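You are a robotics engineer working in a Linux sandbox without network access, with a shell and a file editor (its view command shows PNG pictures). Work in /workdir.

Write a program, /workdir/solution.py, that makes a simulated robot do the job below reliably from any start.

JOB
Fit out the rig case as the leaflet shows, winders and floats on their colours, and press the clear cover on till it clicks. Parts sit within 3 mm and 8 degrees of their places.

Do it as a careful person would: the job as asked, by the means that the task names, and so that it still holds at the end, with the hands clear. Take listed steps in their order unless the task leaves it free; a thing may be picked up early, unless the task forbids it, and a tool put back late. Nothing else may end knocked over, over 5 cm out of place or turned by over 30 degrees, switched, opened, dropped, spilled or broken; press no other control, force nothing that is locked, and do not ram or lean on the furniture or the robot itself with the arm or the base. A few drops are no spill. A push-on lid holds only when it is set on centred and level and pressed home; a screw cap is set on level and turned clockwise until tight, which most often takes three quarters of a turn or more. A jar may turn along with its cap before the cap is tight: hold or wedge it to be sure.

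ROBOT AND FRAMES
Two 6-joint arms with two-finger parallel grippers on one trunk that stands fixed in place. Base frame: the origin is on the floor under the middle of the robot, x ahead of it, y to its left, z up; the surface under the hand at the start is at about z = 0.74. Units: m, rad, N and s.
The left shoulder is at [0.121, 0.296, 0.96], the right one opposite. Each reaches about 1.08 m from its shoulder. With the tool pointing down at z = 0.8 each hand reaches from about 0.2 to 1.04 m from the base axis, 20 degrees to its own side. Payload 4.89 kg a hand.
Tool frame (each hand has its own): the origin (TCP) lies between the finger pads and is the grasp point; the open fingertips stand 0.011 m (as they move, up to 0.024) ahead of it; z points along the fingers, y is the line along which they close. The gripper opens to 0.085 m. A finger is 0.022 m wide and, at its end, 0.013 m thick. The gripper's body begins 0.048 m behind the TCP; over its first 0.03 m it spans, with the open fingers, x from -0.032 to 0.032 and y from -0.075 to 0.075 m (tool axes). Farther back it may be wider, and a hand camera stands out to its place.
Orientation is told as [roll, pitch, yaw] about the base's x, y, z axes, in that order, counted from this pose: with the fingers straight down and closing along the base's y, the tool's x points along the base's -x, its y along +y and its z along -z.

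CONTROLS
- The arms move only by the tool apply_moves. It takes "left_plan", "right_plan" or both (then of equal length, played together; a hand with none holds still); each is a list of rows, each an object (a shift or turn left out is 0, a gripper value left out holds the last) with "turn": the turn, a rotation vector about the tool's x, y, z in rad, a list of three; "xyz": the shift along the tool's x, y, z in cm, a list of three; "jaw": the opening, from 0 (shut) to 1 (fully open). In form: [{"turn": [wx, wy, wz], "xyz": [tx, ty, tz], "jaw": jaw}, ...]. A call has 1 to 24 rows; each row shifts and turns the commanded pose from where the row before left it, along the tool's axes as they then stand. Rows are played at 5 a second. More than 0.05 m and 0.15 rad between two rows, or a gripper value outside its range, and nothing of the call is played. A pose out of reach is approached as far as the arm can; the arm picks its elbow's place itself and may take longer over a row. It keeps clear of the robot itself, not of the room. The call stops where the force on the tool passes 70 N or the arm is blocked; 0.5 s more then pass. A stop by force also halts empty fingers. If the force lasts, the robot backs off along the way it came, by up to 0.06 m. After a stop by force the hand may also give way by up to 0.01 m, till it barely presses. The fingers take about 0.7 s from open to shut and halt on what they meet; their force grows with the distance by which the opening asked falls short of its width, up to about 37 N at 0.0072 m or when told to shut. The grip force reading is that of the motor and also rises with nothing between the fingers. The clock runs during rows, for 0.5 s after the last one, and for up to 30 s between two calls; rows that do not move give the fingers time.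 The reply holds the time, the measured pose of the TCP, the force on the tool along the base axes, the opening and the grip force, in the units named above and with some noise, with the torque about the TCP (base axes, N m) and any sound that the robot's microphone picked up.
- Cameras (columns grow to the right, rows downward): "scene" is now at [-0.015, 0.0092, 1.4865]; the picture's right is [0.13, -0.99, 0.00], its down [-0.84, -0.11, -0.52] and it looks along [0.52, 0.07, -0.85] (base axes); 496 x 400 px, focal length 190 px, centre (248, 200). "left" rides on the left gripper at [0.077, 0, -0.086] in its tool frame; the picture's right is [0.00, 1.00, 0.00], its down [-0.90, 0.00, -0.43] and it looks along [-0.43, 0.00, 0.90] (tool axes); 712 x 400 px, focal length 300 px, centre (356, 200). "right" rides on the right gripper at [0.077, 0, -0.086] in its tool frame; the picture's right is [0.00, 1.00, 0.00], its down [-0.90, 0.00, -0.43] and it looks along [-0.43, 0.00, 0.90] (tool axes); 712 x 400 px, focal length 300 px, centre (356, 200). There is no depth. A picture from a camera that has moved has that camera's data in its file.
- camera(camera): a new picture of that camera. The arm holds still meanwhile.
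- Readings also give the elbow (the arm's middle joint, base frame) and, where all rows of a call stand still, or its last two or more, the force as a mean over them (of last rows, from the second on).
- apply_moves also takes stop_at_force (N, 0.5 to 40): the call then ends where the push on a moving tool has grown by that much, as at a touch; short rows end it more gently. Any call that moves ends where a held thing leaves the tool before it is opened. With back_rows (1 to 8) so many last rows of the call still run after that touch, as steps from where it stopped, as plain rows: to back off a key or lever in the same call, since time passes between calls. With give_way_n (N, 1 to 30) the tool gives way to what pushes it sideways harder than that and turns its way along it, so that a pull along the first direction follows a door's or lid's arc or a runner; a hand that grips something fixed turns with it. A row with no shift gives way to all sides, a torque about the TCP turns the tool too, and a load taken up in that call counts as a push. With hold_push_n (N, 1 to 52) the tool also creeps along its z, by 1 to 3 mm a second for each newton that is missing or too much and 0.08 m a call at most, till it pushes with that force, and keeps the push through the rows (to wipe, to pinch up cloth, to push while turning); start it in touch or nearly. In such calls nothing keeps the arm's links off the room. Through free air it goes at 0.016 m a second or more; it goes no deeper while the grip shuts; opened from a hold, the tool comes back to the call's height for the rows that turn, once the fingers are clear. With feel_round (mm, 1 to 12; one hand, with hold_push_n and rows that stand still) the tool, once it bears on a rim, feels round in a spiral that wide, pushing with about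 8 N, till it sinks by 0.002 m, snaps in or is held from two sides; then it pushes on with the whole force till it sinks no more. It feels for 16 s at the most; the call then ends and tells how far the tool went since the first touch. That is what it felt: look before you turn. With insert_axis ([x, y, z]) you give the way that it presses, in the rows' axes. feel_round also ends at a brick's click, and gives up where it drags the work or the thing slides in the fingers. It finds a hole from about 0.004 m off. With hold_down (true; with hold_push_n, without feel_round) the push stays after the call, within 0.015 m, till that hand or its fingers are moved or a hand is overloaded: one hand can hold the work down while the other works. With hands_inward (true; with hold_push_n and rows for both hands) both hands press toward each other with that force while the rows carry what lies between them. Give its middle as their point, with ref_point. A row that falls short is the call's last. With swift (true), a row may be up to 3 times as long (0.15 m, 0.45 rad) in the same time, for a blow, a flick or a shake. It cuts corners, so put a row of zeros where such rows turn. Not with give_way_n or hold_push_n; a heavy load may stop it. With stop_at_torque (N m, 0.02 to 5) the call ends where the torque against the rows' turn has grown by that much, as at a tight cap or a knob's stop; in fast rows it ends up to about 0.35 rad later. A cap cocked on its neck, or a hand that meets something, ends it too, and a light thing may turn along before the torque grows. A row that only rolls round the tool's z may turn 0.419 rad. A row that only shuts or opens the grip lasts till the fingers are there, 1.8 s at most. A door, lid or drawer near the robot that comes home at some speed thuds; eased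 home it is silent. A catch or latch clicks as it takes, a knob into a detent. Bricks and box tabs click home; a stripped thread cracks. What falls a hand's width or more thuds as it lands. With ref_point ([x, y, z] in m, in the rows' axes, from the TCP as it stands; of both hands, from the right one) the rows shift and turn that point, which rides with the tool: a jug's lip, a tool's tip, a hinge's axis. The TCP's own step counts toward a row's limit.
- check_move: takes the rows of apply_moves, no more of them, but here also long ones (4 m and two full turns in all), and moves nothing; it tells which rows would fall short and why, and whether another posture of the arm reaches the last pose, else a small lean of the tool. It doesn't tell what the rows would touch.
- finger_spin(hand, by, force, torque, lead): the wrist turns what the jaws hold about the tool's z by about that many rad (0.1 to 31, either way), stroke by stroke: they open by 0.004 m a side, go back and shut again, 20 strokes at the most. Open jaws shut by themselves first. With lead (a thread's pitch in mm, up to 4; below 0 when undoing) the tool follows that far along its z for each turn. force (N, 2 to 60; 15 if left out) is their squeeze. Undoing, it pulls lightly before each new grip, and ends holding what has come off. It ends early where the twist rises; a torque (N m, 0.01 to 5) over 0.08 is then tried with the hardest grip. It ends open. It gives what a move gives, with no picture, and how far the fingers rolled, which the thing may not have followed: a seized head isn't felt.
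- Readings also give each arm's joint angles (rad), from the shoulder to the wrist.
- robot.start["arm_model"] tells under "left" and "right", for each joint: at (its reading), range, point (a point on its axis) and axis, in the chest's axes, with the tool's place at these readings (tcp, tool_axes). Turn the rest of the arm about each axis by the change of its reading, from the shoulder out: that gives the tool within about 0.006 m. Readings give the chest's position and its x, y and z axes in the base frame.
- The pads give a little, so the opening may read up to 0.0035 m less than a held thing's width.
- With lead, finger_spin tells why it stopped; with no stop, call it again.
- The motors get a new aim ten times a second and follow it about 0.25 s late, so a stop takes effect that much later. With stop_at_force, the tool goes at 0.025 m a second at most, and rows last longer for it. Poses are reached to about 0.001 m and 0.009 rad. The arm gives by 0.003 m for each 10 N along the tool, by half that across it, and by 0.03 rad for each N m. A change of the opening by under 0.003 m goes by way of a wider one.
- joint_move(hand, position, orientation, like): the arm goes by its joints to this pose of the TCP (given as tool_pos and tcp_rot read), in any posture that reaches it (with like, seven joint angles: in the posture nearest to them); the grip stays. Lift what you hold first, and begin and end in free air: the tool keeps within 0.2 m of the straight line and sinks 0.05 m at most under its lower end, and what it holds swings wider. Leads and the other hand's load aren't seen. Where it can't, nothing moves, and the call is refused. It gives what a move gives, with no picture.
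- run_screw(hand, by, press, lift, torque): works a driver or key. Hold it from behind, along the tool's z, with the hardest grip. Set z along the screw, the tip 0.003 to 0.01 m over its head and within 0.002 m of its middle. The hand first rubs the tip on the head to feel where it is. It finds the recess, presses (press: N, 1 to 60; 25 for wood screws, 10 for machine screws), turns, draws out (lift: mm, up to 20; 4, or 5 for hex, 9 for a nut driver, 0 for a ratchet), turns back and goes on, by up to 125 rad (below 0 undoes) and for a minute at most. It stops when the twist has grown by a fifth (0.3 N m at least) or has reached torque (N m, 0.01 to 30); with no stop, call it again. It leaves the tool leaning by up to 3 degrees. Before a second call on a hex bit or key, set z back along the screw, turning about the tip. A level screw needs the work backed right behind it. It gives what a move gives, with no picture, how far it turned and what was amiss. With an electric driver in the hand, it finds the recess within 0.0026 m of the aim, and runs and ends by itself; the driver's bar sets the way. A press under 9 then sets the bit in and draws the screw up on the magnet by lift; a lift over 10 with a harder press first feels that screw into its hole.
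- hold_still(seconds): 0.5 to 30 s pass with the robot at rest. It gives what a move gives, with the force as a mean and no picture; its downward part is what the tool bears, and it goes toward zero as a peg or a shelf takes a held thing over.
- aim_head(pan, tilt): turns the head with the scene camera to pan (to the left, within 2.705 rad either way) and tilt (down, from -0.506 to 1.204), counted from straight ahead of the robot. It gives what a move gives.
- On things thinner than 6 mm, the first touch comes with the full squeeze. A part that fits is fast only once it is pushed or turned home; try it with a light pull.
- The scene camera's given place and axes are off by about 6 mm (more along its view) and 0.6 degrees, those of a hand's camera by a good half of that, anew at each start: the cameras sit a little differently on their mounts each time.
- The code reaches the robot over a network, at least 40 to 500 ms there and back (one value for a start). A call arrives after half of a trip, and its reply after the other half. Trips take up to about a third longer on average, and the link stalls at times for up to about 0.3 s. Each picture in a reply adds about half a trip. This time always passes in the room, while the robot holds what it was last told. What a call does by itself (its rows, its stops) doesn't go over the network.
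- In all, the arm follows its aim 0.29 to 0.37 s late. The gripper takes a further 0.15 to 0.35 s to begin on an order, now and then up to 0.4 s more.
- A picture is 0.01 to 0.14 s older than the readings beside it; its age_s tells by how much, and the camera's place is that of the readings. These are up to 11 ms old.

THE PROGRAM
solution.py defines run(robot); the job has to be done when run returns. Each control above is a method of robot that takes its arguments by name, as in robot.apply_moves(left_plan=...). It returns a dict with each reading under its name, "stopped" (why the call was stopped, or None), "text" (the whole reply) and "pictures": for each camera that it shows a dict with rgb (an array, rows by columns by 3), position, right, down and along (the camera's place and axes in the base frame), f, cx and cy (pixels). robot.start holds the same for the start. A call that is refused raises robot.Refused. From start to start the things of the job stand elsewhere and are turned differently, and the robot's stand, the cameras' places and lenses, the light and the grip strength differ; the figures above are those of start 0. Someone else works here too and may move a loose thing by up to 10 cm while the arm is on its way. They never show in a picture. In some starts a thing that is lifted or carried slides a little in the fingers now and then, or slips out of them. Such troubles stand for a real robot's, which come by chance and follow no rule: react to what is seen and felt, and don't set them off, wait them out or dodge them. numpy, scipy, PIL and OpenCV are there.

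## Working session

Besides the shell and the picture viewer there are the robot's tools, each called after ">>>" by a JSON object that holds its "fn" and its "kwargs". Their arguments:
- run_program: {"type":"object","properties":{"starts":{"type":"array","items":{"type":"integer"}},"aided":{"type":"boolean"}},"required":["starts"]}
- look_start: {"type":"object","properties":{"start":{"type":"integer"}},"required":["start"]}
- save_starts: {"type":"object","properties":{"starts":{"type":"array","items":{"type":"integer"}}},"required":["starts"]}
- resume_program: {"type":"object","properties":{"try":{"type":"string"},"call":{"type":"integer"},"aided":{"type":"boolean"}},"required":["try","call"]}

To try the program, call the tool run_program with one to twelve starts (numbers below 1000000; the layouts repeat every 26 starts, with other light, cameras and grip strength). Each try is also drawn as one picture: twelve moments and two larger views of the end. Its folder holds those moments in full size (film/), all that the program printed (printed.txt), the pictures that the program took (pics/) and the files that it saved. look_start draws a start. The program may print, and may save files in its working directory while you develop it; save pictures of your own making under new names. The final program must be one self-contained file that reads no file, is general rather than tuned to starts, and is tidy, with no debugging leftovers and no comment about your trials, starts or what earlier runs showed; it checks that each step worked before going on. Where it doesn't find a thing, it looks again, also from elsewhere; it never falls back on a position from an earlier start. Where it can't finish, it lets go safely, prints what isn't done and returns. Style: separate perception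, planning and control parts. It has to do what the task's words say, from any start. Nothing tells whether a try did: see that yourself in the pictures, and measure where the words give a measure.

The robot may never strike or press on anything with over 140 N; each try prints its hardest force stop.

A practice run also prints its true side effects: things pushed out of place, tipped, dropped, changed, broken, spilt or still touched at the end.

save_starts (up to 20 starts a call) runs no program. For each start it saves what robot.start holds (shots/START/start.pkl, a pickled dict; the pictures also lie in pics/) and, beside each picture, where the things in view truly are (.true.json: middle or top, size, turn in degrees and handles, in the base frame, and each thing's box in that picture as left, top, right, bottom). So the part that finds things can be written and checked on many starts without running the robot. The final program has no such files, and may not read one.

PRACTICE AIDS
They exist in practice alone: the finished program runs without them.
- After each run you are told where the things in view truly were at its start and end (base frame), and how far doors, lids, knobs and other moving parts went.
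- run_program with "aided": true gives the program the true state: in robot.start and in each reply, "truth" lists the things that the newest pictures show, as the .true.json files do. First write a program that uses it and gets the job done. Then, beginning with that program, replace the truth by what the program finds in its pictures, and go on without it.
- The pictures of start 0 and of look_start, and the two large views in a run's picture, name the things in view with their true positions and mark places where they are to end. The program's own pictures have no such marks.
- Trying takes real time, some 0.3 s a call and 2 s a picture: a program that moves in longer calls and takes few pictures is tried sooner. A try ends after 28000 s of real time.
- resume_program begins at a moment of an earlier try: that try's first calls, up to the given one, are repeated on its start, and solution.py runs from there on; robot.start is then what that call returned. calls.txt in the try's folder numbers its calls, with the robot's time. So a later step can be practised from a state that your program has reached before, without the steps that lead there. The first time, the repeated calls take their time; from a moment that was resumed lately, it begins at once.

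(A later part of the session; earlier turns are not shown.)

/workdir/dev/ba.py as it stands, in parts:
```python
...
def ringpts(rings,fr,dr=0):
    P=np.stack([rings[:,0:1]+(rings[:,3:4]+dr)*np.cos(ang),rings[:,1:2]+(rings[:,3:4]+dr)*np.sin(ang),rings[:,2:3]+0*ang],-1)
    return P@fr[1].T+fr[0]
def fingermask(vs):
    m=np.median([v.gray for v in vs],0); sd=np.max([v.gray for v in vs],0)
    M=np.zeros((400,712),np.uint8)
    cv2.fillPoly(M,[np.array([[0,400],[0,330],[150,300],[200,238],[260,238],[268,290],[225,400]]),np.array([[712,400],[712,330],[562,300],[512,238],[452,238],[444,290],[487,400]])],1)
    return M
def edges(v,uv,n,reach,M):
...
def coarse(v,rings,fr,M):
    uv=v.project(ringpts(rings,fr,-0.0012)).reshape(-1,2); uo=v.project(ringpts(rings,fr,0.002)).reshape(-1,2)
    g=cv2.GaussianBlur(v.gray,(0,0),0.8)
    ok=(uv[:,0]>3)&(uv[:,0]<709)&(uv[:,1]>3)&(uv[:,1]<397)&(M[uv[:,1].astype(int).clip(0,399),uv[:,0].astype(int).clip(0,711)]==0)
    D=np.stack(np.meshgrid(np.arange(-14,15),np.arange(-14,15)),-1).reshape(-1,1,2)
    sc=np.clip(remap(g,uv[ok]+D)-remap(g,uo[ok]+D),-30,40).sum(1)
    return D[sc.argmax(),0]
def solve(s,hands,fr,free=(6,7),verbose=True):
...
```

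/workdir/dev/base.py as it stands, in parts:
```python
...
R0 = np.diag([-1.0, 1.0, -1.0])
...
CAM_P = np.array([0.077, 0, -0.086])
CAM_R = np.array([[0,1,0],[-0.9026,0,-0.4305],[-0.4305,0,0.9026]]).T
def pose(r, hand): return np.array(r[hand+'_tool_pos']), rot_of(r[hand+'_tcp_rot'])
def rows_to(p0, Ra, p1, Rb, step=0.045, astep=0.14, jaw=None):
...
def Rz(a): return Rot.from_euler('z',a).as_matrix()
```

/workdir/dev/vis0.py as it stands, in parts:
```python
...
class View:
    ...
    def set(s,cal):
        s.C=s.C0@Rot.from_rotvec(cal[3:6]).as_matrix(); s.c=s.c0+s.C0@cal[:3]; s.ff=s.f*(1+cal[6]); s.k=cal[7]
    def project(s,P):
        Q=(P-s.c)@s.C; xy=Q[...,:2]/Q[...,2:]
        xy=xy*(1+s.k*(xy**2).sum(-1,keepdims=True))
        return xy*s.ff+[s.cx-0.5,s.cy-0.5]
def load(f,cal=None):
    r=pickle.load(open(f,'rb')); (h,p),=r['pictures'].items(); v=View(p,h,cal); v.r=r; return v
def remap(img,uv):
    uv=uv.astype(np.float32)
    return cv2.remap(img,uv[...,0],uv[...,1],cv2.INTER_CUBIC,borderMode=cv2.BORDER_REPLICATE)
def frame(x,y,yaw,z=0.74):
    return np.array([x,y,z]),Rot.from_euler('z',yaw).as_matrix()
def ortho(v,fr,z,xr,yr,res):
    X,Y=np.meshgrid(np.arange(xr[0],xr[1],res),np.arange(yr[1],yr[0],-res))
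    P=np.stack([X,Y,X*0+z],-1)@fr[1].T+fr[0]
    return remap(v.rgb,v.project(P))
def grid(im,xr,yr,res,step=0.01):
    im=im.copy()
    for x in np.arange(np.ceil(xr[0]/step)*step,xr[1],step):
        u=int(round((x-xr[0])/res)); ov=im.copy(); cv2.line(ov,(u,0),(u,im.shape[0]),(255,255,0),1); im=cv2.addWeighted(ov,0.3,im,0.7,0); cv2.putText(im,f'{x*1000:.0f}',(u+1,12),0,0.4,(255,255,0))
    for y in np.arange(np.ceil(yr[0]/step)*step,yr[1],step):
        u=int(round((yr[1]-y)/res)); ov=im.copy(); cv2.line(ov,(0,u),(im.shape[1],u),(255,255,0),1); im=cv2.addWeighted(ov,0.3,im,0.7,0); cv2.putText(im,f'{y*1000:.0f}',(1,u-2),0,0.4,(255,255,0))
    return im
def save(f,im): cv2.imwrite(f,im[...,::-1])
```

```bash
cd /workdir; cat > dev/ba2.py <<'E'
import sys; sys.path.insert(0,'dev')
from ba import *
from base import pose,CAM_P,CAM_R
rings=np.array([[-92,-37,21,11],[-55,-37,21,13],[-14,-37,21,15],[51,-37,19,8],[93,-37,19,8],[88,37,17,25]])*1e-3
def run(s,hand,x0,src):
    vs=[load(f) for f in sorted(glob.glob(f'runs/007_start{s}/{hand}*.pkl'))]
    for v in vs:
        p,R=pose(v.r['read'],hand); p0,Ra=pose(v.r['read0'],hand)
        if src=='print': print('settle',(p-p0)*1000,'cam-tool base',(v.c0-p-R@CAM_P)*1000,Rot.from_matrix(v.C0@CAM_R.T@R.T).as_rotvec()*1000)
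        if src=='tool': v.c0=p+R@CAM_P; v.C0=R@CAM_R
    if src=='print': return
    M=fingermask(vs); x=np.r_[x0,np.zeros(7)]
    def un(x): return frame(*x[:4]),np.r_[x[4:10],0,0,x[10]]
    for it in range(5):
        fr,cal=un(x); obs=[]
        for v in vs:
            v.set(cal)
            uv=v.project(ringpts(rings,fr)).reshape(-1,2); n=v.project(ringpts(rings,fr,1e-4)).reshape(-1,2)-uv
            tg=np.roll(uv.reshape(6,-1,2),-1,1)-np.roll(uv.reshape(6,-1,2),1,1); tg=tg.reshape(-1,2)
            nn=np.c_[tg[:,1],-tg[:,0]]; nn*=np.sign((nn*n).sum(1))[:,None]/np.linalg.norm(nn,axis=1)[:,None]
            if it<2: uv=uv+coarse(v,rings,fr,M)
            e,ok=edges(v,uv,nn,3 if it<3 else 2,M); obs.append((e,nn,ok))
        def res(x,split=False):
            fr,cal=un(x); P=ringpts(rings,fr).reshape(-1,3); o=[]
            for v,(e,nn,ok) in zip(vs,obs):
                v.set(cal); o.append(((v.project(P)-e)*nn).sum(1)[ok]+cal[8])
            return o if split else np.concatenate(o)
        x=least_squares(res,x,loss='cauchy',f_scale=0.3,x_scale=1e-3).x
    print(s,hand,src,x[:2]*1000,np.round(np.degrees(x[2]),2),np.round(x[3]*1000,2),x[4:]*1000,'\n   mad',np.array([np.median(np.abs(o)) for o in res(x,True)]))
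for s,x0 in((0,[0.328,-0.082,np.radians(-92),0.74]),(3,[0.394,-0.155,np.radians(-85),0.74])):
    for hand in('right','left'):
        for src in (['print'] if s==0 else [])+['cam','tool']: run(s,hand,x0,src)
E
python3 dev/ba2.py
```

```text
settle [-0.1 -0.1  0.2] cam-tool base [-0.67 -0.43 -0.21] [ 0.08 -0.86  1.76]
settle [0.3 0.1 0.1] cam-tool base [-0.75 -0.27 -0.06] [-0.67 -0.56  2.55]
settle [-0.1 -0.1  0. ] cam-tool base [-0.56 -0.62 -0.11] [-0.12  0.54  2.12]
settle [0.2 0.1 0. ] cam-tool base [-0.35 -0.83 -0.21] [1.04 0.25 1.59]
settle [ 0.1 -0.2 -0.2] cam-tool base [-0.64 -0.17 -0.31] [0.02 0.41 1.54]
settle [-0.1  0.  -0.1] cam-tool base [-0.77 -0.14 -0.34] [-0.74 -0.59  0.69]
settle [ 0.1  0.1 -0.1] cam-tool base [-0.57 -0.39  0.  ] [-0.45 -0.13  0.7 ]
settle [-0.1  0.1  0. ] cam-tool base [-1.12  0.12  0.27] [-0.45 -1.22  0.93]
settle [ 0.   0.  -0.1] cam-tool base [-0.92 -0.28  0.1 ] [-1.18 -0.02  0.51]
settle [0. 0. 0.] cam-tool base [-0.46 -0.43 -0.01] [ 0.27 -0.66  0.76]
settle [-0.1 -0.1 -0.3] cam-tool base [-0.38 -0.34 -0.34] [ 1.11  0.34 -0.21]
settle [-0.2  0.  -0.1] cam-tool base [-0.8  -0.64 -0.4 ] [-0.66 -0.1   0.81]
settle [0. 0. 0.] cam-tool base [-0.62 -0.71 -0.14] [ 1.21 -0.69  0.49]
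settle [ 0.1 -0.1  0. ] cam-tool base [-1.02 -0.56 -0.2 ] [ 1.55 -0.1   1.17]
0 right cam [326.82 -81.66] -92.02 739.52 [ -0.94  -0.28  -2.56  -8.57  -5.93   5.19 117.33] 
   mad [0.14 0.15 0.13 0.32 0.11 0.13 0.14 0.26 0.1  0.13 0.1  0.14 0.2  0.1 ]
0 right tool [327.52 -81.22] -92.05 740.37 [ -1.4    0.08  -3.27  -8.26  -4.02   5.03 125.39] 
   mad [0.13 0.12 0.26 0.1  0.1  0.13 0.11 0.31 0.17 0.1  0.15 0.16 0.12 0.14]
settle [-0.2  0.   0.1] cam-tool base [ 0.68 -0.54  0.13] [0.43 0.54 0.4 ]
settle [0.4 0.2 0.1] cam-tool base [ 0.74 -0.33  0.27] [-0.92  1.07  2.08]
settle [0. 0. 0.] cam-tool base [ 0.43 -0.28 -0.  ] [-0.72 -1.14  0.33]
settle [0.1 0.1 0.1] cam-tool base [ 0.53 -0.29 -0.01] [ 0.05 -0.43  1.31]
settle [ 0.1 -0.1 -0.2] cam-tool base [ 0.4  -0.65  0.16] [-0.15 -0.61  1.32]
settle [-0.1  0.1 -0.1] cam-tool base [-0.12 -0.71  0.13] [-0.51 -1.28  1.39]
settle [ 0.1  0.1 -0.1] cam-tool base [ 0.21 -0.73  0.06] [-0.71  0.15  1.66]
settle [0.  0.4 0.1] cam-tool base [-0.1  -0.49 -0.06] [ 0.38 -0.37  1.73]
settle [-0.2  0.1  0.1] cam-tool base [ 0.16 -0.4   0.15] [ 0.29 -1.18  0.2 ]
settle [-0.2  0.9  0.5] cam-tool base [ 0.44 -0.79  0.39] [-0.09 -0.85  0.52]
settle [ 0.1 -0.1 -0.4] cam-tool base [ 0.4  -0.53 -0.1 ] [-0.3   0.15  0.26]
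settle [-0.3 -0.1 -0.1] cam-tool base [ 0.32 -0.07  0.09] [ 0.16 -0.79  1.66]
settle [0.1 0.  0.3] cam-tool base [ 0.36 -0.56  0.07] [ 0.23 -0.59  1.11]
settle [0.3 0.1 0.1] cam-tool base [ 0.61 -0.29 -0.1 ] [ 0.39 -0.59  0.42]
0 left cam [327.85 -81.72] -91.95 740.1 [ -0.25   1.38   0.88   0.13  -0.6    0.44 248.36] 
   mad [0.1  0.17 0.11 0.11 0.24 0.11 0.17 0.14 0.17 0.14 0.09 0.26 0.11 0.25]
0 left tool [327.52 -81.23] -92.02 740.23 [ -0.19   1.91   0.77   1.26  -0.96   0.62 246.39] 
   mad [0.17 0.18 0.17 0.23 0.29 0.18 0.22 0.14 0.14 0.2  0.12 0.12 0.24 0.15]
3 right cam [ 392.47 -154.35] -85.27 739.85 [  1.47   0.82   5.88  -0.54  -0.02   1.1  135.92] 
   mad [0.39 0.13 0.28 0.13 0.12 0.16 0.16 0.11 0.19 0.1  0.1  0.13 0.23 0.23]
3 right tool [ 393.26 -154.44] -85.27 740.05 [  1.11   1.01   5.85   0.14   1.98  -0.77 131.06] 
   mad [0.11 0.1  0.19 0.13 0.21 0.28 0.11 0.1  0.19 0.37 0.1  0.13 0.11 0.15]
3 left cam [ 393.41 -154.43] -85.19 740.0 [  2.42   1.52   5.94  -2.23   1.94   8.31 106.27] 
   mad [0.21 0.21 0.12 0.11 0.1  0.09 0.09 0.16 0.18 0.13 0.09 0.31 0.33 0.4 ]
3 left tool [ 393.22 -154.44] -85.25 739.96 [  2.23   1.9    5.94  -0.84   3.11   8.39 110.34] 
   mad [0.14 0.36 0.12 0.16 0.21 0.17 0.39 0.15 0.18 0.11 0.1  0.36 0.12 0.17]
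```

```bash
cd /workdir; cat > dev/t4.py <<'E'
import sys; sys.path.insert(0,'dev')
from ba import *
from base import pose,CAM_P,CAM_R
def views(s,hand,cal):
    vs=[load(f) for f in sorted(glob.glob(f'runs/007_start{s}/{hand}*.pkl'))]
    for v in vs:
        p,R=pose(v.r['read'],hand); v.c0=p+R@CAM_P; v.C0=R@CAM_R; v.set(np.r_[np.array(cal)*1e-3,0,0,0])
    return vs
A=views(0,'right',[-1.4,0.08,-3.27,-8.26,-4.02,5.03]); frA=frame(0.32752,-0.08122,np.radians(-92.04),0.7403)
B=views(3,'right',[1.11,1.01,5.85,0.14,1.98,-0.77])+views(3,'left',[2.23,1.9,5.94,-0.84,3.11,8.39]); frB=frame(0.39324,-0.15444,np.radians(-85.26),0.74)
M=fingermask(A)
def stack(z,xr,yr,res):
    o=[]
    for vs,fr in((A,frA),(B,frB)):
        for v in vs:
            X,Y=np.meshgrid(np.arange(xr[0],xr[1],res),np.arange(yr[1],yr[0],-res))
            uv=v.project(np.stack([X,Y,X*0+z],-1)@fr[1].T+fr[0])
            im=remap(v.rgb,uv).astype(np.float32); im*=110/np.median(im)
            bad=(uv[...,0]<0)|(uv[...,0]>711)|(uv[...,1]<0)|(uv[...,1]>399)|(remap(M*255,uv)>0)
            im[bad]=np.nan; o.append(im)
    return np.nanmean(o,0)
if __name__=='__main__':
    xr,yr=(-0.13,0.13),(-0.08,0.08)
    im=stack(0.0225,xr,yr,0.00016)
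    save('pics/o.png',grid(np.clip((im-40)*1.6,0,255).astype(np.uint8),xr,yr,0.00016))
    def prof(z,xr,yr,axis):
        res=0.0002; im=stack(z,xr,yr,res).max(2); p=im.mean(axis)
        t=np.arange(xr[0],xr[1],res) if axis==0 else np.arange(yr[1],yr[0],-res)
        return t*1000,p
    from scipy.signal import find_peaks
    for name,xr,yr,axis,zs in [('rim x',(-0.13,0.13),(-0.025,-0.01),0,(22,23,24,25)),('rim y',(0.03,0.05),(-0.08,0.08),1,(22,23,24,25)),('pocket x',(-0.112,0.06),(0.025,0.045),0,(20,21,22,23,24)),('pocket y',(0.002,0.010),(0.005,0.064),1,(14,16,18,20,22)),('slot l',(-0.113,-0.109),(-0.01,0.01),1,(20,22,24)),('slot r',(0.109,0.113),(-0.01,0.01),1,(20,22,24)),('slot s',(0.01,0.028),(-0.065,-0.061),0,(20,22,24)),('slot s2',(0.01,0.028),(-0.009,-0.005),0,(20,22,24))]:
        for z in zs:
            t,p=prof(z/1000,xr,yr,axis); i,pr=find_peaks(p,prominence=18)
            print(name,z,[(round(float(t[k]),1),int(q)) for k,q in zip(i,pr['prominences'])])
E
python3 dev/t4.py 2>/dev/null
```

```text
rim x 22 [(-118.4, 44), (-69.0, 44), (-33.2, 18), (65.4, 27), (119.0, 75)]
rim x 23 [(-118.0, 49), (-68.6, 27), (64.8, 42), (118.6, 78)]
rim x 24 [(-117.2, 49), (-68.2, 26), (63.8, 42), (118.0, 79)]
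rim x 25 [(-116.6, 43), (-68.2, 24), (63.2, 41), (117.4, 78)]
rim y 22 [(71.4, 61), (58.2, 47), (13.6, 18), (-11.8, 36), (-31.6, 84), (-41.2, 19), (-70.0, 63)]
rim y 23 [(71.0, 62), (58.0, 43), (-11.6, 36), (-31.4, 83), (-41.0, 19), (-69.6, 65)]
rim y 24 [(70.8, 62), (57.8, 39), (-11.6, 36), (-31.2, 83), (-40.8, 19), (-69.2, 65)]
rim y 25 [(70.4, 61), (57.6, 35), (-11.4, 35), (-31.0, 82), (-40.6, 19), (-68.8, 63)]
pocket x 20 [(-107.6, 203), (-87.4, 216), (-73.4, 201), (-53.2, 221), (-39.0, 232), (-18.8, 193), (-4.8, 217), (15.2, 222), (29.4, 203), (49.6, 199)]
pocket x 21 [(-107.2, 224), (-87.2, 240), (-73.0, 237), (-53.0, 218), (-39.0, 254), (-18.8, 211), (-4.8, 238), (15.2, 239), (29.4, 219), (49.4, 213)]
pocket x 22 [(-106.6, 241), (-86.6, 271), (-72.6, 248), (-52.6, 228), (-38.6, 254), (-18.6, 217), (-4.6, 245), (15.4, 245), (29.6, 226), (49.6, 219)]
pocket x 23 [(-106.0, 242), (-86.2, 268), (-72.2, 245), (-52.2, 222), (-38.2, 250), (-18.2, 214), (-4.2, 246), (15.6, 246), (29.6, 228), (49.6, 220)]
pocket x 24 [(-105.4, 206), (-85.6, 221), (-71.8, 217), (-52.0, 191), (-38.0, 219), (-18.2, 187), (-4.2, 239), (15.6, 227), (29.6, 211), (49.4, 205)]
pocket y 14 [(60.2, 154), (14.2, 116)]
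pocket y 16 [(59.6, 163), (14.0, 119)]
pocket y 18 [(59.0, 160), (13.8, 114)]
pocket y 20 [(58.6, 145), (13.8, 93)]
pocket y 22 [(58.2, 136), (13.6, 74)]
slot l 20 [(4.4, 274), (-3.4, 250)]
slot l 22 [(4.6, 285), (-3.0, 257)]
slot l 24 [(4.6, 246), (-3.0, 222)]
slot r 20 [(4.4, 102), (-3.2, 88)]
slot r 22 [(4.6, 101), (-3.0, 83)]
slot r 24 [(4.6, 82), (-3.0, 63)]
slot s 20 [(14.6, 172), (22.4, 189)]
slot s 22 [(14.8, 190), (22.6, 205)]
slot s 24 [(14.8, 173), (22.4, 194)]
slot s2 20 [(14.4, 36), (22.2, 46)]
slot s2 22 [(14.6, 45), (22.4, 53)]
slot s2 24 [(14.6, 36), (22.4, 46)]
```

View /workdir/pics/o.png

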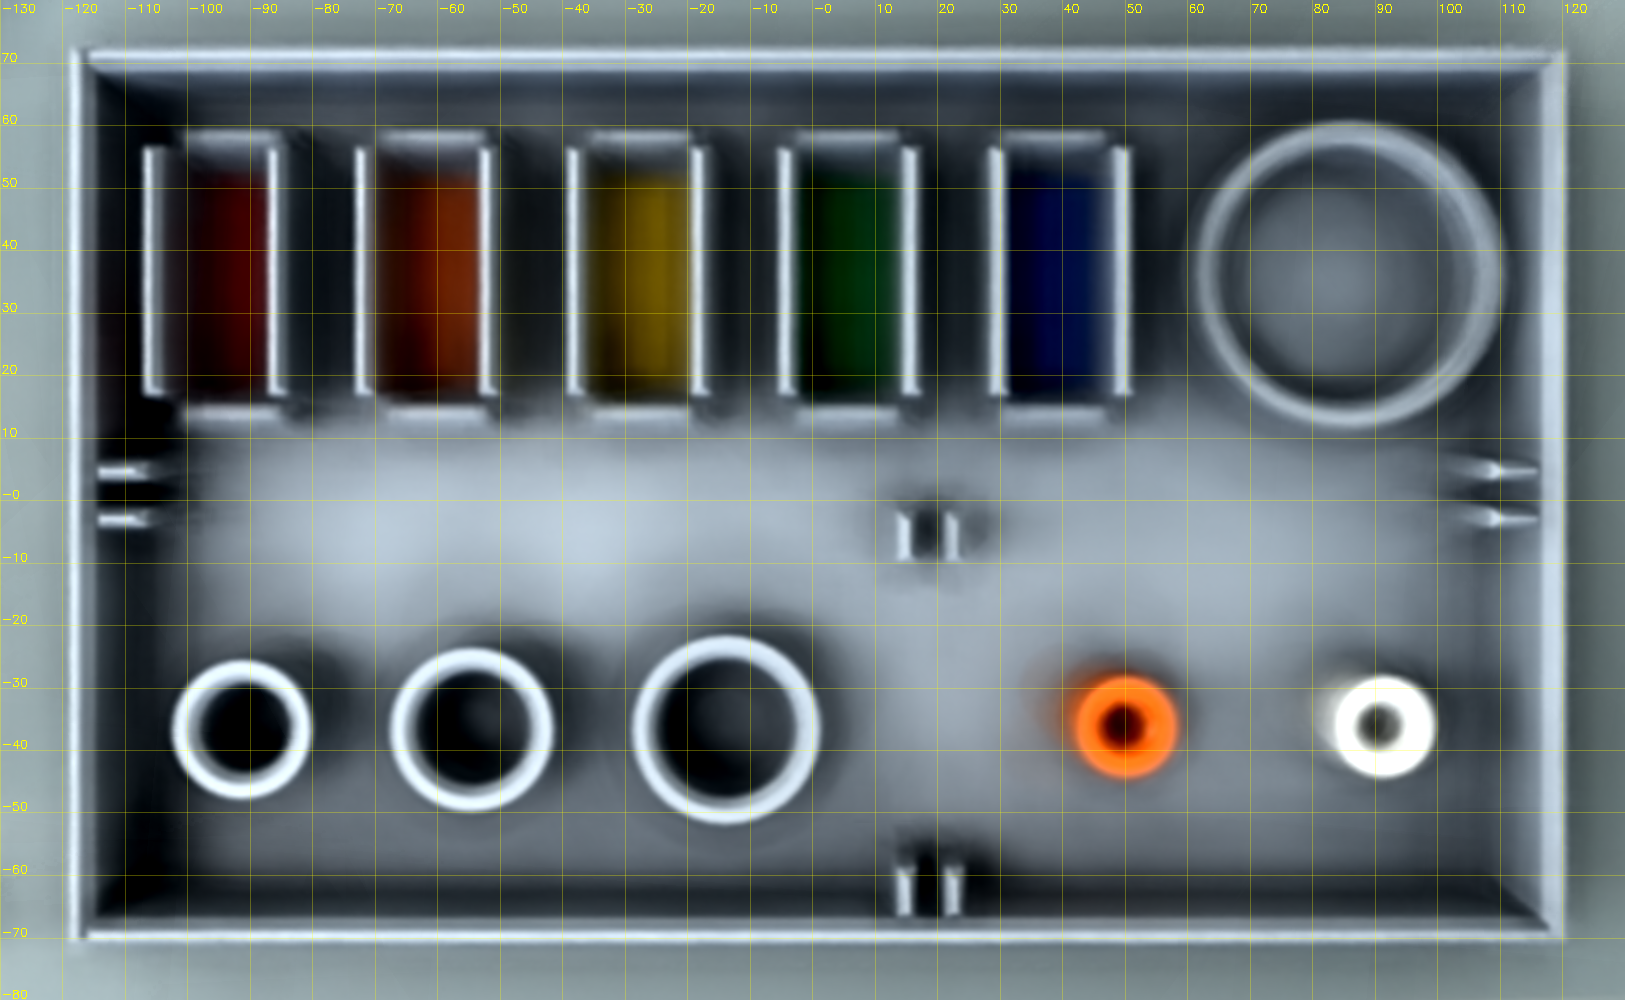

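```bash
cd /workdir; cat dev/base.py > solution.py; cat >> solution.py <<'E'
def run(robot):
    np.set_printoptions(precision=1,suppress=True)
    rng=np.random.default_rng(0); h='right'
    cp,cR=pose(robot.start,h); log=open('log.txt','w')
    def go(p,R,tag,extra=0,**kw):
        nonlocal cp,cR
        rows=rows_to(cp,cR,p,R)+[{}]*extra
        r=robot.apply_moves(right_plan=rows,**kw); cp,cR=p,R
        p2,R2=pose(r,h); print(tag,(p2-p)*1000,Rot.from_matrix(R2@R.T).as_rotvec()*1000,r['time'],r['stopped'],file=log)
    for i in range(8):
        p=np.array([0.4,-0.15,0.95])+rng.uniform(-1,1,3)*[0.1,0.15,0.03]; R=Rz(rng.uniform(-1,1))@R0
        go(p,R,'long'); go(p,R,'still',2)
        go(p-[0,0,0.004],R,'down4'); go(p-[0,0,0.008],R,'down4',1); go(p-[0,0,0.028],R,'down20',1); go(p-[0,0,0.048],R,'slow20',0,stop_at_force=5)
    for a in range(8):
        go(cp,Rz(0.002)@cR,'yaw2',1)
    for d in (0.6,1.0,1.4,2,3,-3,-2,-1.4):
        go(cp+[0,d/1000,0],cR,f'y{d}',1)
    for v in (0.2,0.1,0.05,0.045,0.04,0.0,0.5,1):
        r=robot.apply_moves(right_plan=[{'jaw':v}]); print('jaw',v,v*85,r['right_gripper_width'],r['right_gripper_force'],r['time'],file=log)
    print(robot.check_move(right_plan=[{'xyz':[0,0,-5]},{'xyz':[0,0,0],'turn':[0,0,4.5]},{'xyz':[100,0,0]}]),file=log)
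    log.close()
E
```

```text
(no output)
```

>>> {"fn": "run_program", "kwargs": {"starts": [24]}}

```text
start 24: the program ran to its end; ended at 100 s after 73 calls; force stops 0; side effects: none; picture: runs/008_start24/film.png
truly, at the start (base frame, m): rig case middle [0.345, -0.297, 0.752], turned 80.0 degrees; long divider middle [0.44, 0.095, 0.77], turned -90.0 degrees; short divider middle [0.315, 0.165, 0.77], turned -90.0 degrees; red rig winder middle [0.394, 0.207, 0.775], turned 116.0 degrees; orange rig winder middle [0.496, -0.12, 0.748], turned 32.0 degrees; yellow rig winder middle [0.496, 0.258, 0.775], turned -35.0 degrees; green rig winder middle [0.302, 0.243, 0.775], turned -166.0 degrees; blue rig winder middle [0.47, 0.148, 0.775], turned -3.0 degrees; spare hook tub middle [0.282, -0.033, 0.766], turned 30.0 degrees; small sinker middle [0.637, 0.162, 0.758], turned 13.0 degrees; medium sinker middle [0.381, 0.072, 0.769], turned 102.0 degrees; large sinker middle [0.59, 0.135, 0.751], turned 91.0 degrees; orange float middle [0.621, -0.021, 0.767], turned 144.0 degrees; white float middle [0.248, 0.082, 0.767], turned -151.0 degrees; clear cover middle [0.547, -0.285, 0.782], turned -97.0 degrees; case parts board middle [0.42, 0.095, 0.753], turned -90.0 degrees
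truly, at the end (base frame, m): rig case middle [0.345, -0.297, 0.752], turned 80.0 degrees; long divider middle [0.44, 0.095, 0.77], turned -90.0 degrees; short divider middle [0.315, 0.165, 0.77], turned -90.0 degrees; red rig winder middle [0.394, 0.207, 0.775], turned 116.0 degrees; orange rig winder middle [0.496, -0.12, 0.748], turned 32.0 degrees; yellow rig winder middle [0.496, 0.258, 0.775], turned -35.0 degrees; green rig winder middle [0.302, 0.243, 0.775], turned -166.0 degrees; blue rig winder middle [0.47, 0.148, 0.775], turned -3.0 degrees; spare hook tub middle [0.282, -0.033, 0.766], turned 30.0 degrees; small sinker middle [0.637, 0.162, 0.758], turned 13.0 degrees; medium sinker middle [0.381, 0.072, 0.769], turned 102.0 degrees; large sinker middle [0.59, 0.135, 0.751], turned 91.0 degrees; orange float middle [0.621, -0.021, 0.767], turned 144.0 degrees; white float middle [0.248, 0.082, 0.767], turned -151.0 degrees; clear cover middle [0.547, -0.285, 0.782], turned -97.0 degrees; case parts board middle [0.42, 0.095, 0.753], turned -90.0 degrees
```

```bash
cd /workdir; cat runs/008_start24/log.txt
```

```text
long [-2.3  0.3 -1.1] [ 5.8  0.4 -2.1] 2.1 None
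still [-2.2  0.4 -0.9] [ 5.3  1.2 -0.1] 3.5 None
down4 [-2.4 -0.6  0. ] [ 5.3  1.2 -0.1] 4.5 None
down4 [-0.9  0.5 -0.2] [ 5.3  1.2 -0.1] 5.6 None
down20 [-1.2  0.4 -0.4] [ 5.3  1.2 -0.1] 6.8 None
slow20 [-0.5  0.4  0.3] [ 5.3  1.2 -0.1] 8.4 None
long [ 0.1  0.9 -0.6] [-6.3 -3.1  0. ] 11.3 None
still [ 0.   0.6 -0.7] [-3.6 -4.  -2. ] 12.7 None
down4 [-0.1  0.7  0. ] [-3.6 -4.  -2. ] 13.7 None
down4 [ 0.3  1.  -1. ] [-3.6 -4.  -2. ] 14.8 None
down20 [ 0.1  0.9 -0.2] [-3.6 -4.  -2. ] 16.0 None
slow20 [ 0.3 -0.1  0.7] [-3.6 -4.  -2. ] 17.6 None
long [-0.   0.7 -0.5] [ 1.6 -2.5  1.5] 20.6 None
still [ 0.2  0.7 -0.7] [ 1.1 -1.7  3.5] 21.9 None
down4 [ 0.4  1.1 -1. ] [ 1.1 -1.7  3.5] 22.9 None
down4 [ 0.2  0.9 -1.2] [ 1.1 -1.7  3.5] 24.1 None
down20 [ 0.4  1.1 -0.2] [ 1.1 -1.7  3.5] 25.2 None
slow20 [0.1 0.7 0.1] [ 1.6 -2.5  3.5] 26.8 None
long [0.  0.5 0.2] [7.4 3.2 1.7] 29.0 None
still [0.2 0.8 0.3] [1.8 2.4 1.7] 30.4 None
down4 [ 0.1 -0.5  0.5] [3.4 1.2 1.7] 31.3 None
down4 [ 0.  -0.3  0.4] [1.8 2.4 1.7] 32.5 None
down20 [ 0.2  0.8 -0.4] [1.8 2.4 1.7] 33.7 None
slow20 [ 0.   0.7 -1.1] [1.8 2.4 1.7] 35.2 None
long [ 0.4  1.  -1.9] [-2.   0.3  6.6] 36.8 None
still [ 0.5  0.9 -1.7] [ 2.  -0.3  4.6] 38.2 None
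down4 [ 0.2  0.8 -0.8] [2.1 0.7 4.6] 39.2 None
down4 [ 0.3  0.8 -1. ] [2.1 0.7 4.6] 40.3 None
down20 [-0.4 -0.  -2.1] [2.1 0.7 4.6] 41.5 None
slow20 [ 0.6 -0.2 -1.8] [2.1 0.7 4.6] 43.1 None
long [-1.8  0.7 -1.5] [ 5.7 -1.4  2.6] 45.0 None
still [-1.6  0.8 -1.7] [ 0.6 -1.9  2.6] 46.4 None
down4 [-1.1  0.5 -1.1] [0.  0.  2.6] 47.3 None
down4 [-0.9  0.4 -1.2] [ 0.6 -1.9  2.6] 48.5 None
down20 [-0.2  0.2 -1. ] [-1.3 -2.5  2.6] 49.7 None
slow20 [-0.3  0.3  0.5] [ 0.6 -1.9  2.6] 51.2 None
long [ 0.6 -0.8  0.3] [1.1 1.6 5.3] 53.0 None
still [ 0.4 -1.1  0.3] [2.8 0.5 3.3] 54.4 None
down4 [ 0.3 -1.1  0.2] [2.8 0.5 3.3] 55.4 None
down4 [ 0.5 -1.1 -1. ] [2.8 0.5 3.3] 56.5 None
down20 [-1.2 -0.7 -0.6] [2.8 0.5 3.3] 57.7 None
slow20 [-1.2 -1.5 -0.4] [2.8 0.5 3.3] 59.3 None
long [0.3 1.  0.1] [-0.4 -2.   0.2] 61.9 None
still [ 0.2  0.6 -0.3] [ 2.5 -2.6  0.2] 63.2 None
down4 [-0.1  0.5 -0.2] [ 2.5 -2.6  0.2] 64.2 None
down4 [-0.2  0.5  0.6] [ 2.5 -2.6  0.2] 65.4 None
down20 [-0.  -0.3  0.4] [ 3.5 -2.8 -0.8] 66.5 None
slow20 [-0.2  0.3  1. ] [ 3.5 -2.8  0.2] 68.1 None
yaw2 [-1.2  0.4 -0.1] [ 3.5 -2.8 -1.8] 69.3 None
yaw2 [-0.   0.4 -0. ] [ 2.5 -2.6  3.2] 70.4 None
yaw2 [-0.   0.4 -0. ] [ 3.5 -2.8  3.2] 71.6 None
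yaw2 [-0.   0.4 -0. ] [ 3.5 -2.8  1.2] 72.8 None
yaw2 [-0.   0.4 -0. ] [ 3.5 -2.8 -0.8] 74.0 None
yaw2 [-0.   0.4 -0. ] [ 3.5 -2.8 -3.8] 75.1 None
yaw2 [-0.   0.4 -0. ] [ 3.7 -1.8  4.2] 76.3 None
yaw2 [-0.   0.4 -0. ] [ 3.7 -1.8  2.2] 77.5 None
y0.6 [-0.1  0.7 -0.1] [ 3.7 -1.8  2.2] 78.6 None
y1.0 [ 0.4  0.6 -0.2] [ 2.5 -2.6  0.2] 79.8 None
y1.4 [ 0.4  0.1 -0.2] [ 2.5 -2.6  0.2] 81.0 None
y2 [0.1 1.3 0.1] [ 2.5 -2.6  2.2] 82.2 None
y3 [-0.5  0.3 -0. ] [ 2.5 -2.6  2.2] 83.3 None
y-3 [-0.2 -0.  -0.1] [ 2.5 -2.6  0.2] 84.5 None
y-2 [ 0.4 -0.  -0.3] [ 2.5 -2.6  2.2] 85.7 None
y-1.4 [ 0.3  0.4 -0.1] [ 2.5 -2.6  0.2] 86.8 None
jaw 0.2 17.0 0.017 0.0 88.8
jaw 0.1 8.5 0.0087 0.1 90.6
jaw 0.05 4.25 0.0052 0.1 92.8
jaw 0.045 3.8249999999999997 0.0052 0.0 93.7
jaw 0.04 3.4 0.0052 0.0 94.7
jaw 0.0 0.0 0.0 28.7 96.1
jaw 0.5 42.5 0.0422 0.0 97.6
jaw 1 85 0.0853 0.1 99.8
{'stopped': None, 'text': 'right hand would fall short: row 2, 3 (row 2: joint 6 at its end (1 is at the shoulder); short by 0.002 m and 2.059 rad; another posture of the arm reaches the last pose)', 'right hand would fall short': 'row 2, 3 (row 2: joint 6 at its end (1 is at the shoulder); short by 0.002 m and 2.059 rad; another posture of the arm reaches the last pose)', 'pictures': {}}
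```

```bash
cd /workdir; cat > dev/t5.py <<'E'
import sys; sys.path.insert(0,'dev')
from vis0 import *
from base import pose,CAM_P,CAM_R
o=[]
for n in('100','50','25','side'):
    v=load(f'runs/005_start0/grip{n}.pkl'); d=pickle.load(open(f'runs/005_start0/gripread{n}.pk','rb'))
    p,R=pose(d,'left'); v.c0=p+R@CAM_P; v.C0=R@CAM_R; v.set(np.r_[np.array([-0.19,1.91,0.77,1.26,-0.96,0.62])*1e-3,0,0,0])
    p,R=pose(d,'right')
    if n=='side': fr=(p,np.c_[R[:,0],-R[:,2],R[:,1]]); xr=(-0.07,0.11)
    else: fr=(p,np.c_[R[:,1],-R[:,2],R[:,0]]); xr=(-0.085,0.02)
    yr=(-0.035,0.2)
    im=ortho(v,fr,0,xr,yr,0.00026); im=(255*(im/255.)**0.6).astype(np.uint8)
    o.append(grid(im,xr,yr,0.00026))
save('pics/o.png',np.hstack(o))
E
python3 dev/t5.py
```

```text
(no output)
```

View /workdir/pics/o.png

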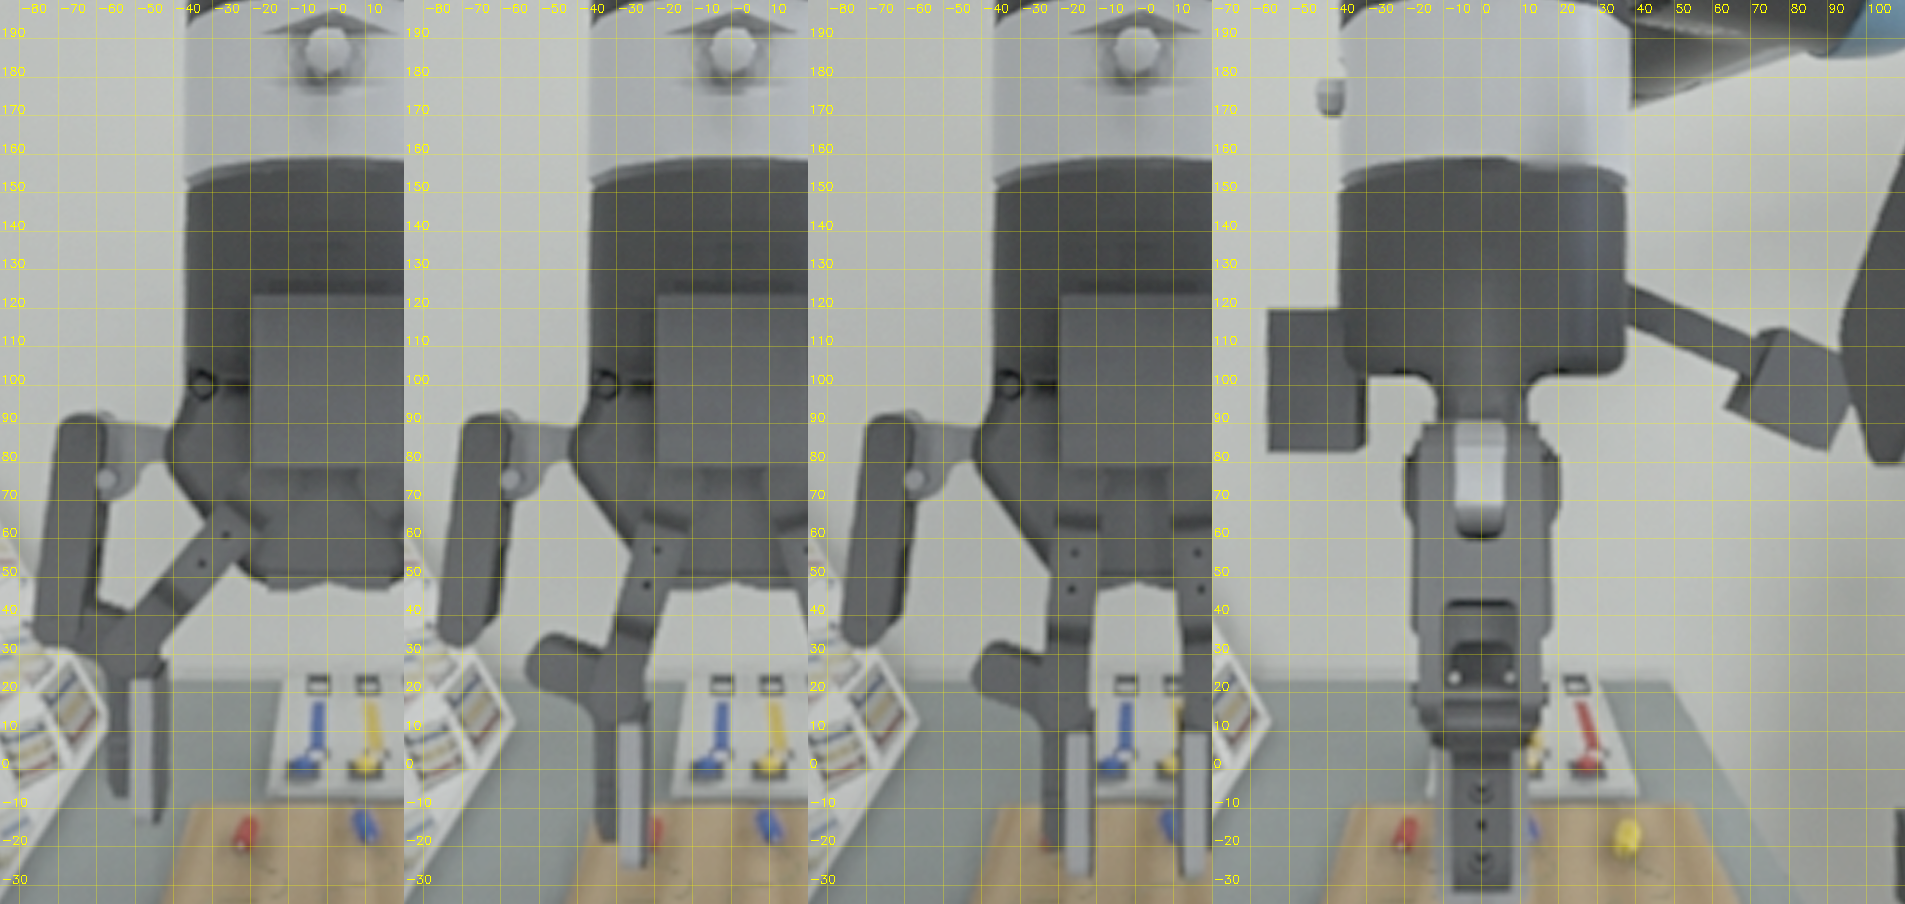

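```bash
mkdir -p /workdir/src; cd /workdir; cat > src/a_geometry.py <<'E'
import itertools

import cv2
import numpy as np
from scipy.spatial.transform import Rotation

MM = 1e-3
UP = np.array([0.0, 0.0, 1.0])
TOOL_DOWN = np.diag([-1.0, 1.0, -1.0])
HANDS = ("left", "right")


# ---------------------------------------------------------------- geometry

def unit(v):
    v = np.asarray(v, float)
    return v / np.maximum(np.linalg.norm(v, axis=-1, keepdims=True), 1e-12)


def wrap(angle):
    return (angle + np.pi) % (2 * np.pi) - np.pi


def turn(vector):
    """Rotation matrix (or a stack of them) of a rotation vector."""
    return Rotation.from_rotvec(vector).as_matrix()


def turn_vector(matrix):
    return Rotation.from_matrix(matrix).as_rotvec()


def yawed(angle):
    return turn(np.multiply.outer(angle, UP))


def swing(source, target):
    """Rotation vector of the shortest turn from one direction to another."""
    axis = np.cross(source, target)
    sine = np.linalg.norm(axis)
    if sine < 1e-9:
        if np.dot(source, target) > 0:
            return np.zeros(3)
        return np.pi * unit(np.cross(source, np.eye(3)[np.argmin(np.abs(source))]))
    return axis / sine * np.arctan2(sine, np.dot(source, target))


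def angle_between(a, b):
    return float(np.arccos(np.clip(np.dot(unit(a), unit(b)), -1, 1)))


class Pose:
    """A rigid placement: origin p and axes R (as columns)."""

    def __init__(self, p=(0, 0, 0), R=None):
        self.p = np.array(p, float)
        self.R = np.eye(3) if R is None else np.array(R, float)

    def __matmul__(self, other):
        return Pose(self.p + self.R @ other.p, self.R @ other.R)

    def inverse(self):
        return Pose(-self.R.T @ self.p, self.R.T)

    def outward(self, points):
        """Own coordinates to outer ones."""
        return np.asarray(points) @ self.R.T + self.p

    def inward(self, points):
        return (np.asarray(points) - self.p) @ self.R

    def shifted(self, shift):
        return Pose(self.p + shift, self.R)

    def nudged(self, step):
        """Shifted by step[:3] and turned about its origin by step[3:]."""
        return Pose(self.p + step[:3], turn(step[3:]) @ self.R)

    @property
    def axis(self):
        return self.R[:, 2]

    @property
    def yaw(self):
        return float(np.arctan2(self.R[1, 0], self.R[0, 0]))


def level_pose(x, y, z, yaw):
    return Pose([x, y, z], yawed(yaw))
E
cat > src/d_kinematics.py <<'E'


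# ---------------------------------------------------------------- planning: the arm

class Kinematics:
    """Forward and inverse kinematics of one arm, in the posture it starts in."""

    def __init__(self, model, chest):
        ranges = np.array(model["range"])
        self.live = np.flatnonzero(ranges[:, 1] > ranges[:, 0])
        self.low, self.high = ranges[self.live].T
        self.home = np.array(model["at"])[self.live]
        self.points = chest.outward(np.array(model["point"])[self.live])
        self.axes = unit(np.array(model["axis"])[self.live] @ chest.R.T)
        self.tcp = chest.outward(model["tcp"])
        self.tool_axes = chest.R @ np.array(model["tool_axes"]).T
        self.foot = self.points[0]

    def forward(self, q):
        """Tool places and axes, joint points and joint axes for rows of joint angles."""
        R = np.broadcast_to(np.eye(3), (len(q), 3, 3))
        t = np.zeros((len(q), 3))
        points, axes = [], []
        for j in range(6):
            points.append(R @ self.points[j] + t)
            axes.append(R @ self.axes[j])
            R = R @ turn(np.outer(q[:, j] - self.home[j], self.axes[j]))
            t = points[-1] - R @ self.points[j]
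        return R @ self.tcp + t, R @ self.tool_axes, np.stack(points, 1), np.stack(axes, 1)

    def inverse(self, poses):
        """Joint angles for the poses, and how far (rad) each stays inside the arm's limits."""
        places = np.array([pose.p for pose in poses])
        frames = np.array([pose.R for pose in poses])
        bearing = lambda p: np.arctan2(p[..., 1] - self.foot[1], p[..., 0] - self.foot[0])
        q = np.tile(self.home, (len(poses), 1))
        q[:, 0] += self.axes[0, 2] * wrap(bearing(places) - bearing(self.tcp))
        _, R, _, axes = self.forward(q)
        rest = turn_vector(frames @ R.transpose(0, 2, 1))
        q[:, 5] += (rest * axes[:, 5]).sum(1)
        for _ in range(20):
            p, R, points, axes = self.forward(q)
            error = np.hstack([places - p, 0.3 * turn_vector(frames @ R.transpose(0, 2, 1))])
            miss = np.linalg.norm(error, axis=1)
            if miss.max() < 1e-4:
                break
            J = np.concatenate([np.cross(axes, p[:, None] - points), 0.3 * axes], 2)
            step = np.linalg.solve(J @ J.transpose(0, 2, 1) + 1e-4 * np.eye(6),
                                   J @ error[..., None])[..., 0]
            q += step / np.maximum(1, np.abs(step).max(1, keepdims=True) / 0.5)
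        q[:, 5] = wrap(q[:, 5])
        room = np.minimum(q - self.low, self.high - q).min(1)
        room = np.minimum.reduce([room, q[:, 2] - 0.25, q[:, 4] - 0.3, np.pi - 0.3 - q[:, 4]])
        return q, np.where(miss < 1e-3, room, -1.0)

    def path(self, start, q_start, goal):
        """Poses along a straight line to the goal, turning the way the wrist can."""
        q_goal = self.inverse([goal])[0][0]
        tilts = [swing(-UP, pose.axis) for pose in (start, goal)]
        yaws = [Pose(R=turn(-tilt) @ pose.R @ TOOL_DOWN.T).yaw
                for tilt, pose in zip(tilts, (start, goal))]
        change = q_goal - q_start
        by_joints = change[0] * self.axes[0, 2] + change[5] * self.axes[5, 2]
        spin = by_joints + wrap(yaws[1] - yaws[0] - by_joints)
        angle = np.hypot(spin, np.linalg.norm(tilts[1] - tilts[0]))
        count = int(max(1, np.ceil(np.linalg.norm(goal.p - start.p) / 0.045), np.ceil(angle / 0.125)))
        return [Pose(start.p + s * (goal.p - start.p),
                     turn(tilts[0] + s * (tilts[1] - tilts[0])) @ yawed(yaws[0] + s * spin) @ TOOL_DOWN)
                for s in np.arange(1, count + 1) / count]
E
cat > dev/collect.py <<'E'

import pickle
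CAM_P = np.array([0.077, 0, -0.086])
CAM_R = np.array([[0,1,0],[-0.9026,0,-0.4305],[-0.4305,0,0.9026]]).T
def run(robot):
    S={'r':robot.start}; out=[]
    chest=Pose(robot.start['chest position'],np.array(robot.start['chest axes']).T)
    K={h:Kinematics(robot.start['arm_model'][h],chest) for h in HANDS}
    def tool(h): return Pose(S['r'][h+'_tool_pos'],Rotation.from_euler('xyz',S['r'][h+'_tcp_rot']).as_matrix()@TOOL_DOWN)
    cmd={h:tool(h) for h in HANDS}; T={}
    def note(r):
        for t in r.get('truth',[]): T[t['name']]=t
    note(robot.start)
    def go(h,*goals):
        poses=[]; a=cmd[h]; q=np.array(S['r'][h+'_joint angles'])[K[h].live]
        for g in goals:
            poses+=K[h].path(a,q,g); a=g; q=K[h].inverse([g])[0][0]
        rows=[]; a=cmd[h]
        for b in poses:
            d=a.inverse()@b; rows.append({'xyz':(d.p*100).tolist(),'turn':turn_vector(d.R).tolist()}); a=b
        rows.append({})
        for i in range(0,len(rows),24):
            S['r']=robot.apply_moves(**{h+'_plan':rows[i:i+24]})
        cmd[h]=a
        e=tool(h).inverse()@a
        if np.linalg.norm(e.p)>0.005 or np.linalg.norm(turn_vector(e.R))>0.02 or S['r']['stopped']:
            print('short',h,a.p.round(3),e.p.round(3),turn_vector(e.R).round(2),S['r']['stopped']); cmd[h]=tool(h)
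    def shot(h,tag):
        r=robot.camera(camera=h); note(r); t=tool(h)
        out.append(dict(tag=tag,hand=h,p=t.p,R=t.R,pic=r['pictures'][h],truth=r['truth'],width=S['r'][h+'_gripper_width']))
    def camera_pose(c,yaw,pitch):
        R=yawed(yaw)@turn([0,pitch,0])@TOOL_DOWN
        return Pose(np.array(c)-R@CAM_P,R)
    def ok(h,p): return K[h].inverse([p])[1][0]>0.08
    def park(h):
        s=1 if h=='left' else -1
        go(h,Pose([*cmd[h].p[:2],1.1],cmd[h].R),Pose([0.42,s*0.5,1.1],TOOL_DOWN),Pose([0.25,s*0.74,1.1],yawed(s*0.5)@TOOL_DOWN))
    def calib(h):
        c=np.array(T['rig case']['centre'])
        y0=wrap(2*(np.radians(T['rig case']['yaw'])+np.pi/2))/2
        for yaw,pitch,dist,off in[(0,0.3,0.2,0.04),(1.57,0.0,0.22,0.04),(-1.57,0.0,0.22,0.04),(0,-0.1,0.22,0.04)]:
            R=yawed(y0+yaw)@turn([0,pitch,0])@TOOL_DOWN; C=R@CAM_R
            p=Pose(c-C[:,2]*dist+C[:,1]*off-R@CAM_P,R)
            if ok(h,p): go(h,p); shot(h,'calib')
    park('left')
    for x,y in((0.42,-0.2),(0.5,-0.25)):
        go('right',camera_pose([x,y,1.25],0,0.44 if x<0.45 else 0.25)); shot('right','over')
    calib('right'); park('right')
    go('left',Pose([0.42,0.5,1.1],TOOL_DOWN),camera_pose([0.45,0.15,1.25],0,0.44)); shot('left','over')
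    L=T['long divider']; yaw=np.radians(L['yaw'])+np.pi/2
    B=level_pose(L['centre'][0],L['centre'][1],0.74,yaw)@Pose([-0.02,0,0])
    for u,w in((-0.06,0.13),(0.07,0.13),(0.17,0.1),(0.17,-0.12),(0.07,-0.15),(-0.06,-0.15)):
        go('left',camera_pose(B.outward([u,w,0.36]),yaw,0.44)); shot('left','survey')
    go('left',Pose([*cmd['left'].p[:2],0.95],cmd['left'].R))
    calib('left')
    rng=np.random.default_rng(int(abs(robot.start['left_tool_pos'][0])*1e4))
    names=[n for n in T if any(k in n for k in('winder','sinker','float','tub','divider','cover'))]
    names.sort(key=lambda n:T[n]['centre'][1])
    for n in names:
        c=np.array(T[n]['centre']); h='left'
        for k in range(20):
            y=rng.uniform(-1.5,1.5); z=0.9 if 'cover' in n else 0.865
            ps=[Pose([c[0],c[1],z],yawed(y+d)@TOOL_DOWN) for d in (0,rng.choice([-1.3,1.3]))]
            if all(ok(h,p) and p.outward(CAM_P)[0]>0.19 for p in ps): break
        else: print('skip',n); continue
        go(h,Pose([*cmd[h].p[:2],0.9],cmd[h].R),Pose([c[0],c[1],0.9],ps[0].R),ps[0]); shot(h,'near '+n)
        go(h,ps[1]); shot(h,'near '+n)
    pickle.dump(dict(shots=out,truth=T,start=robot.start),open('data.pk','wb'))
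E
cat src/a_geometry.py src/d_kinematics.py dev/collect.py > solution.py
```

```text
(no output)
```

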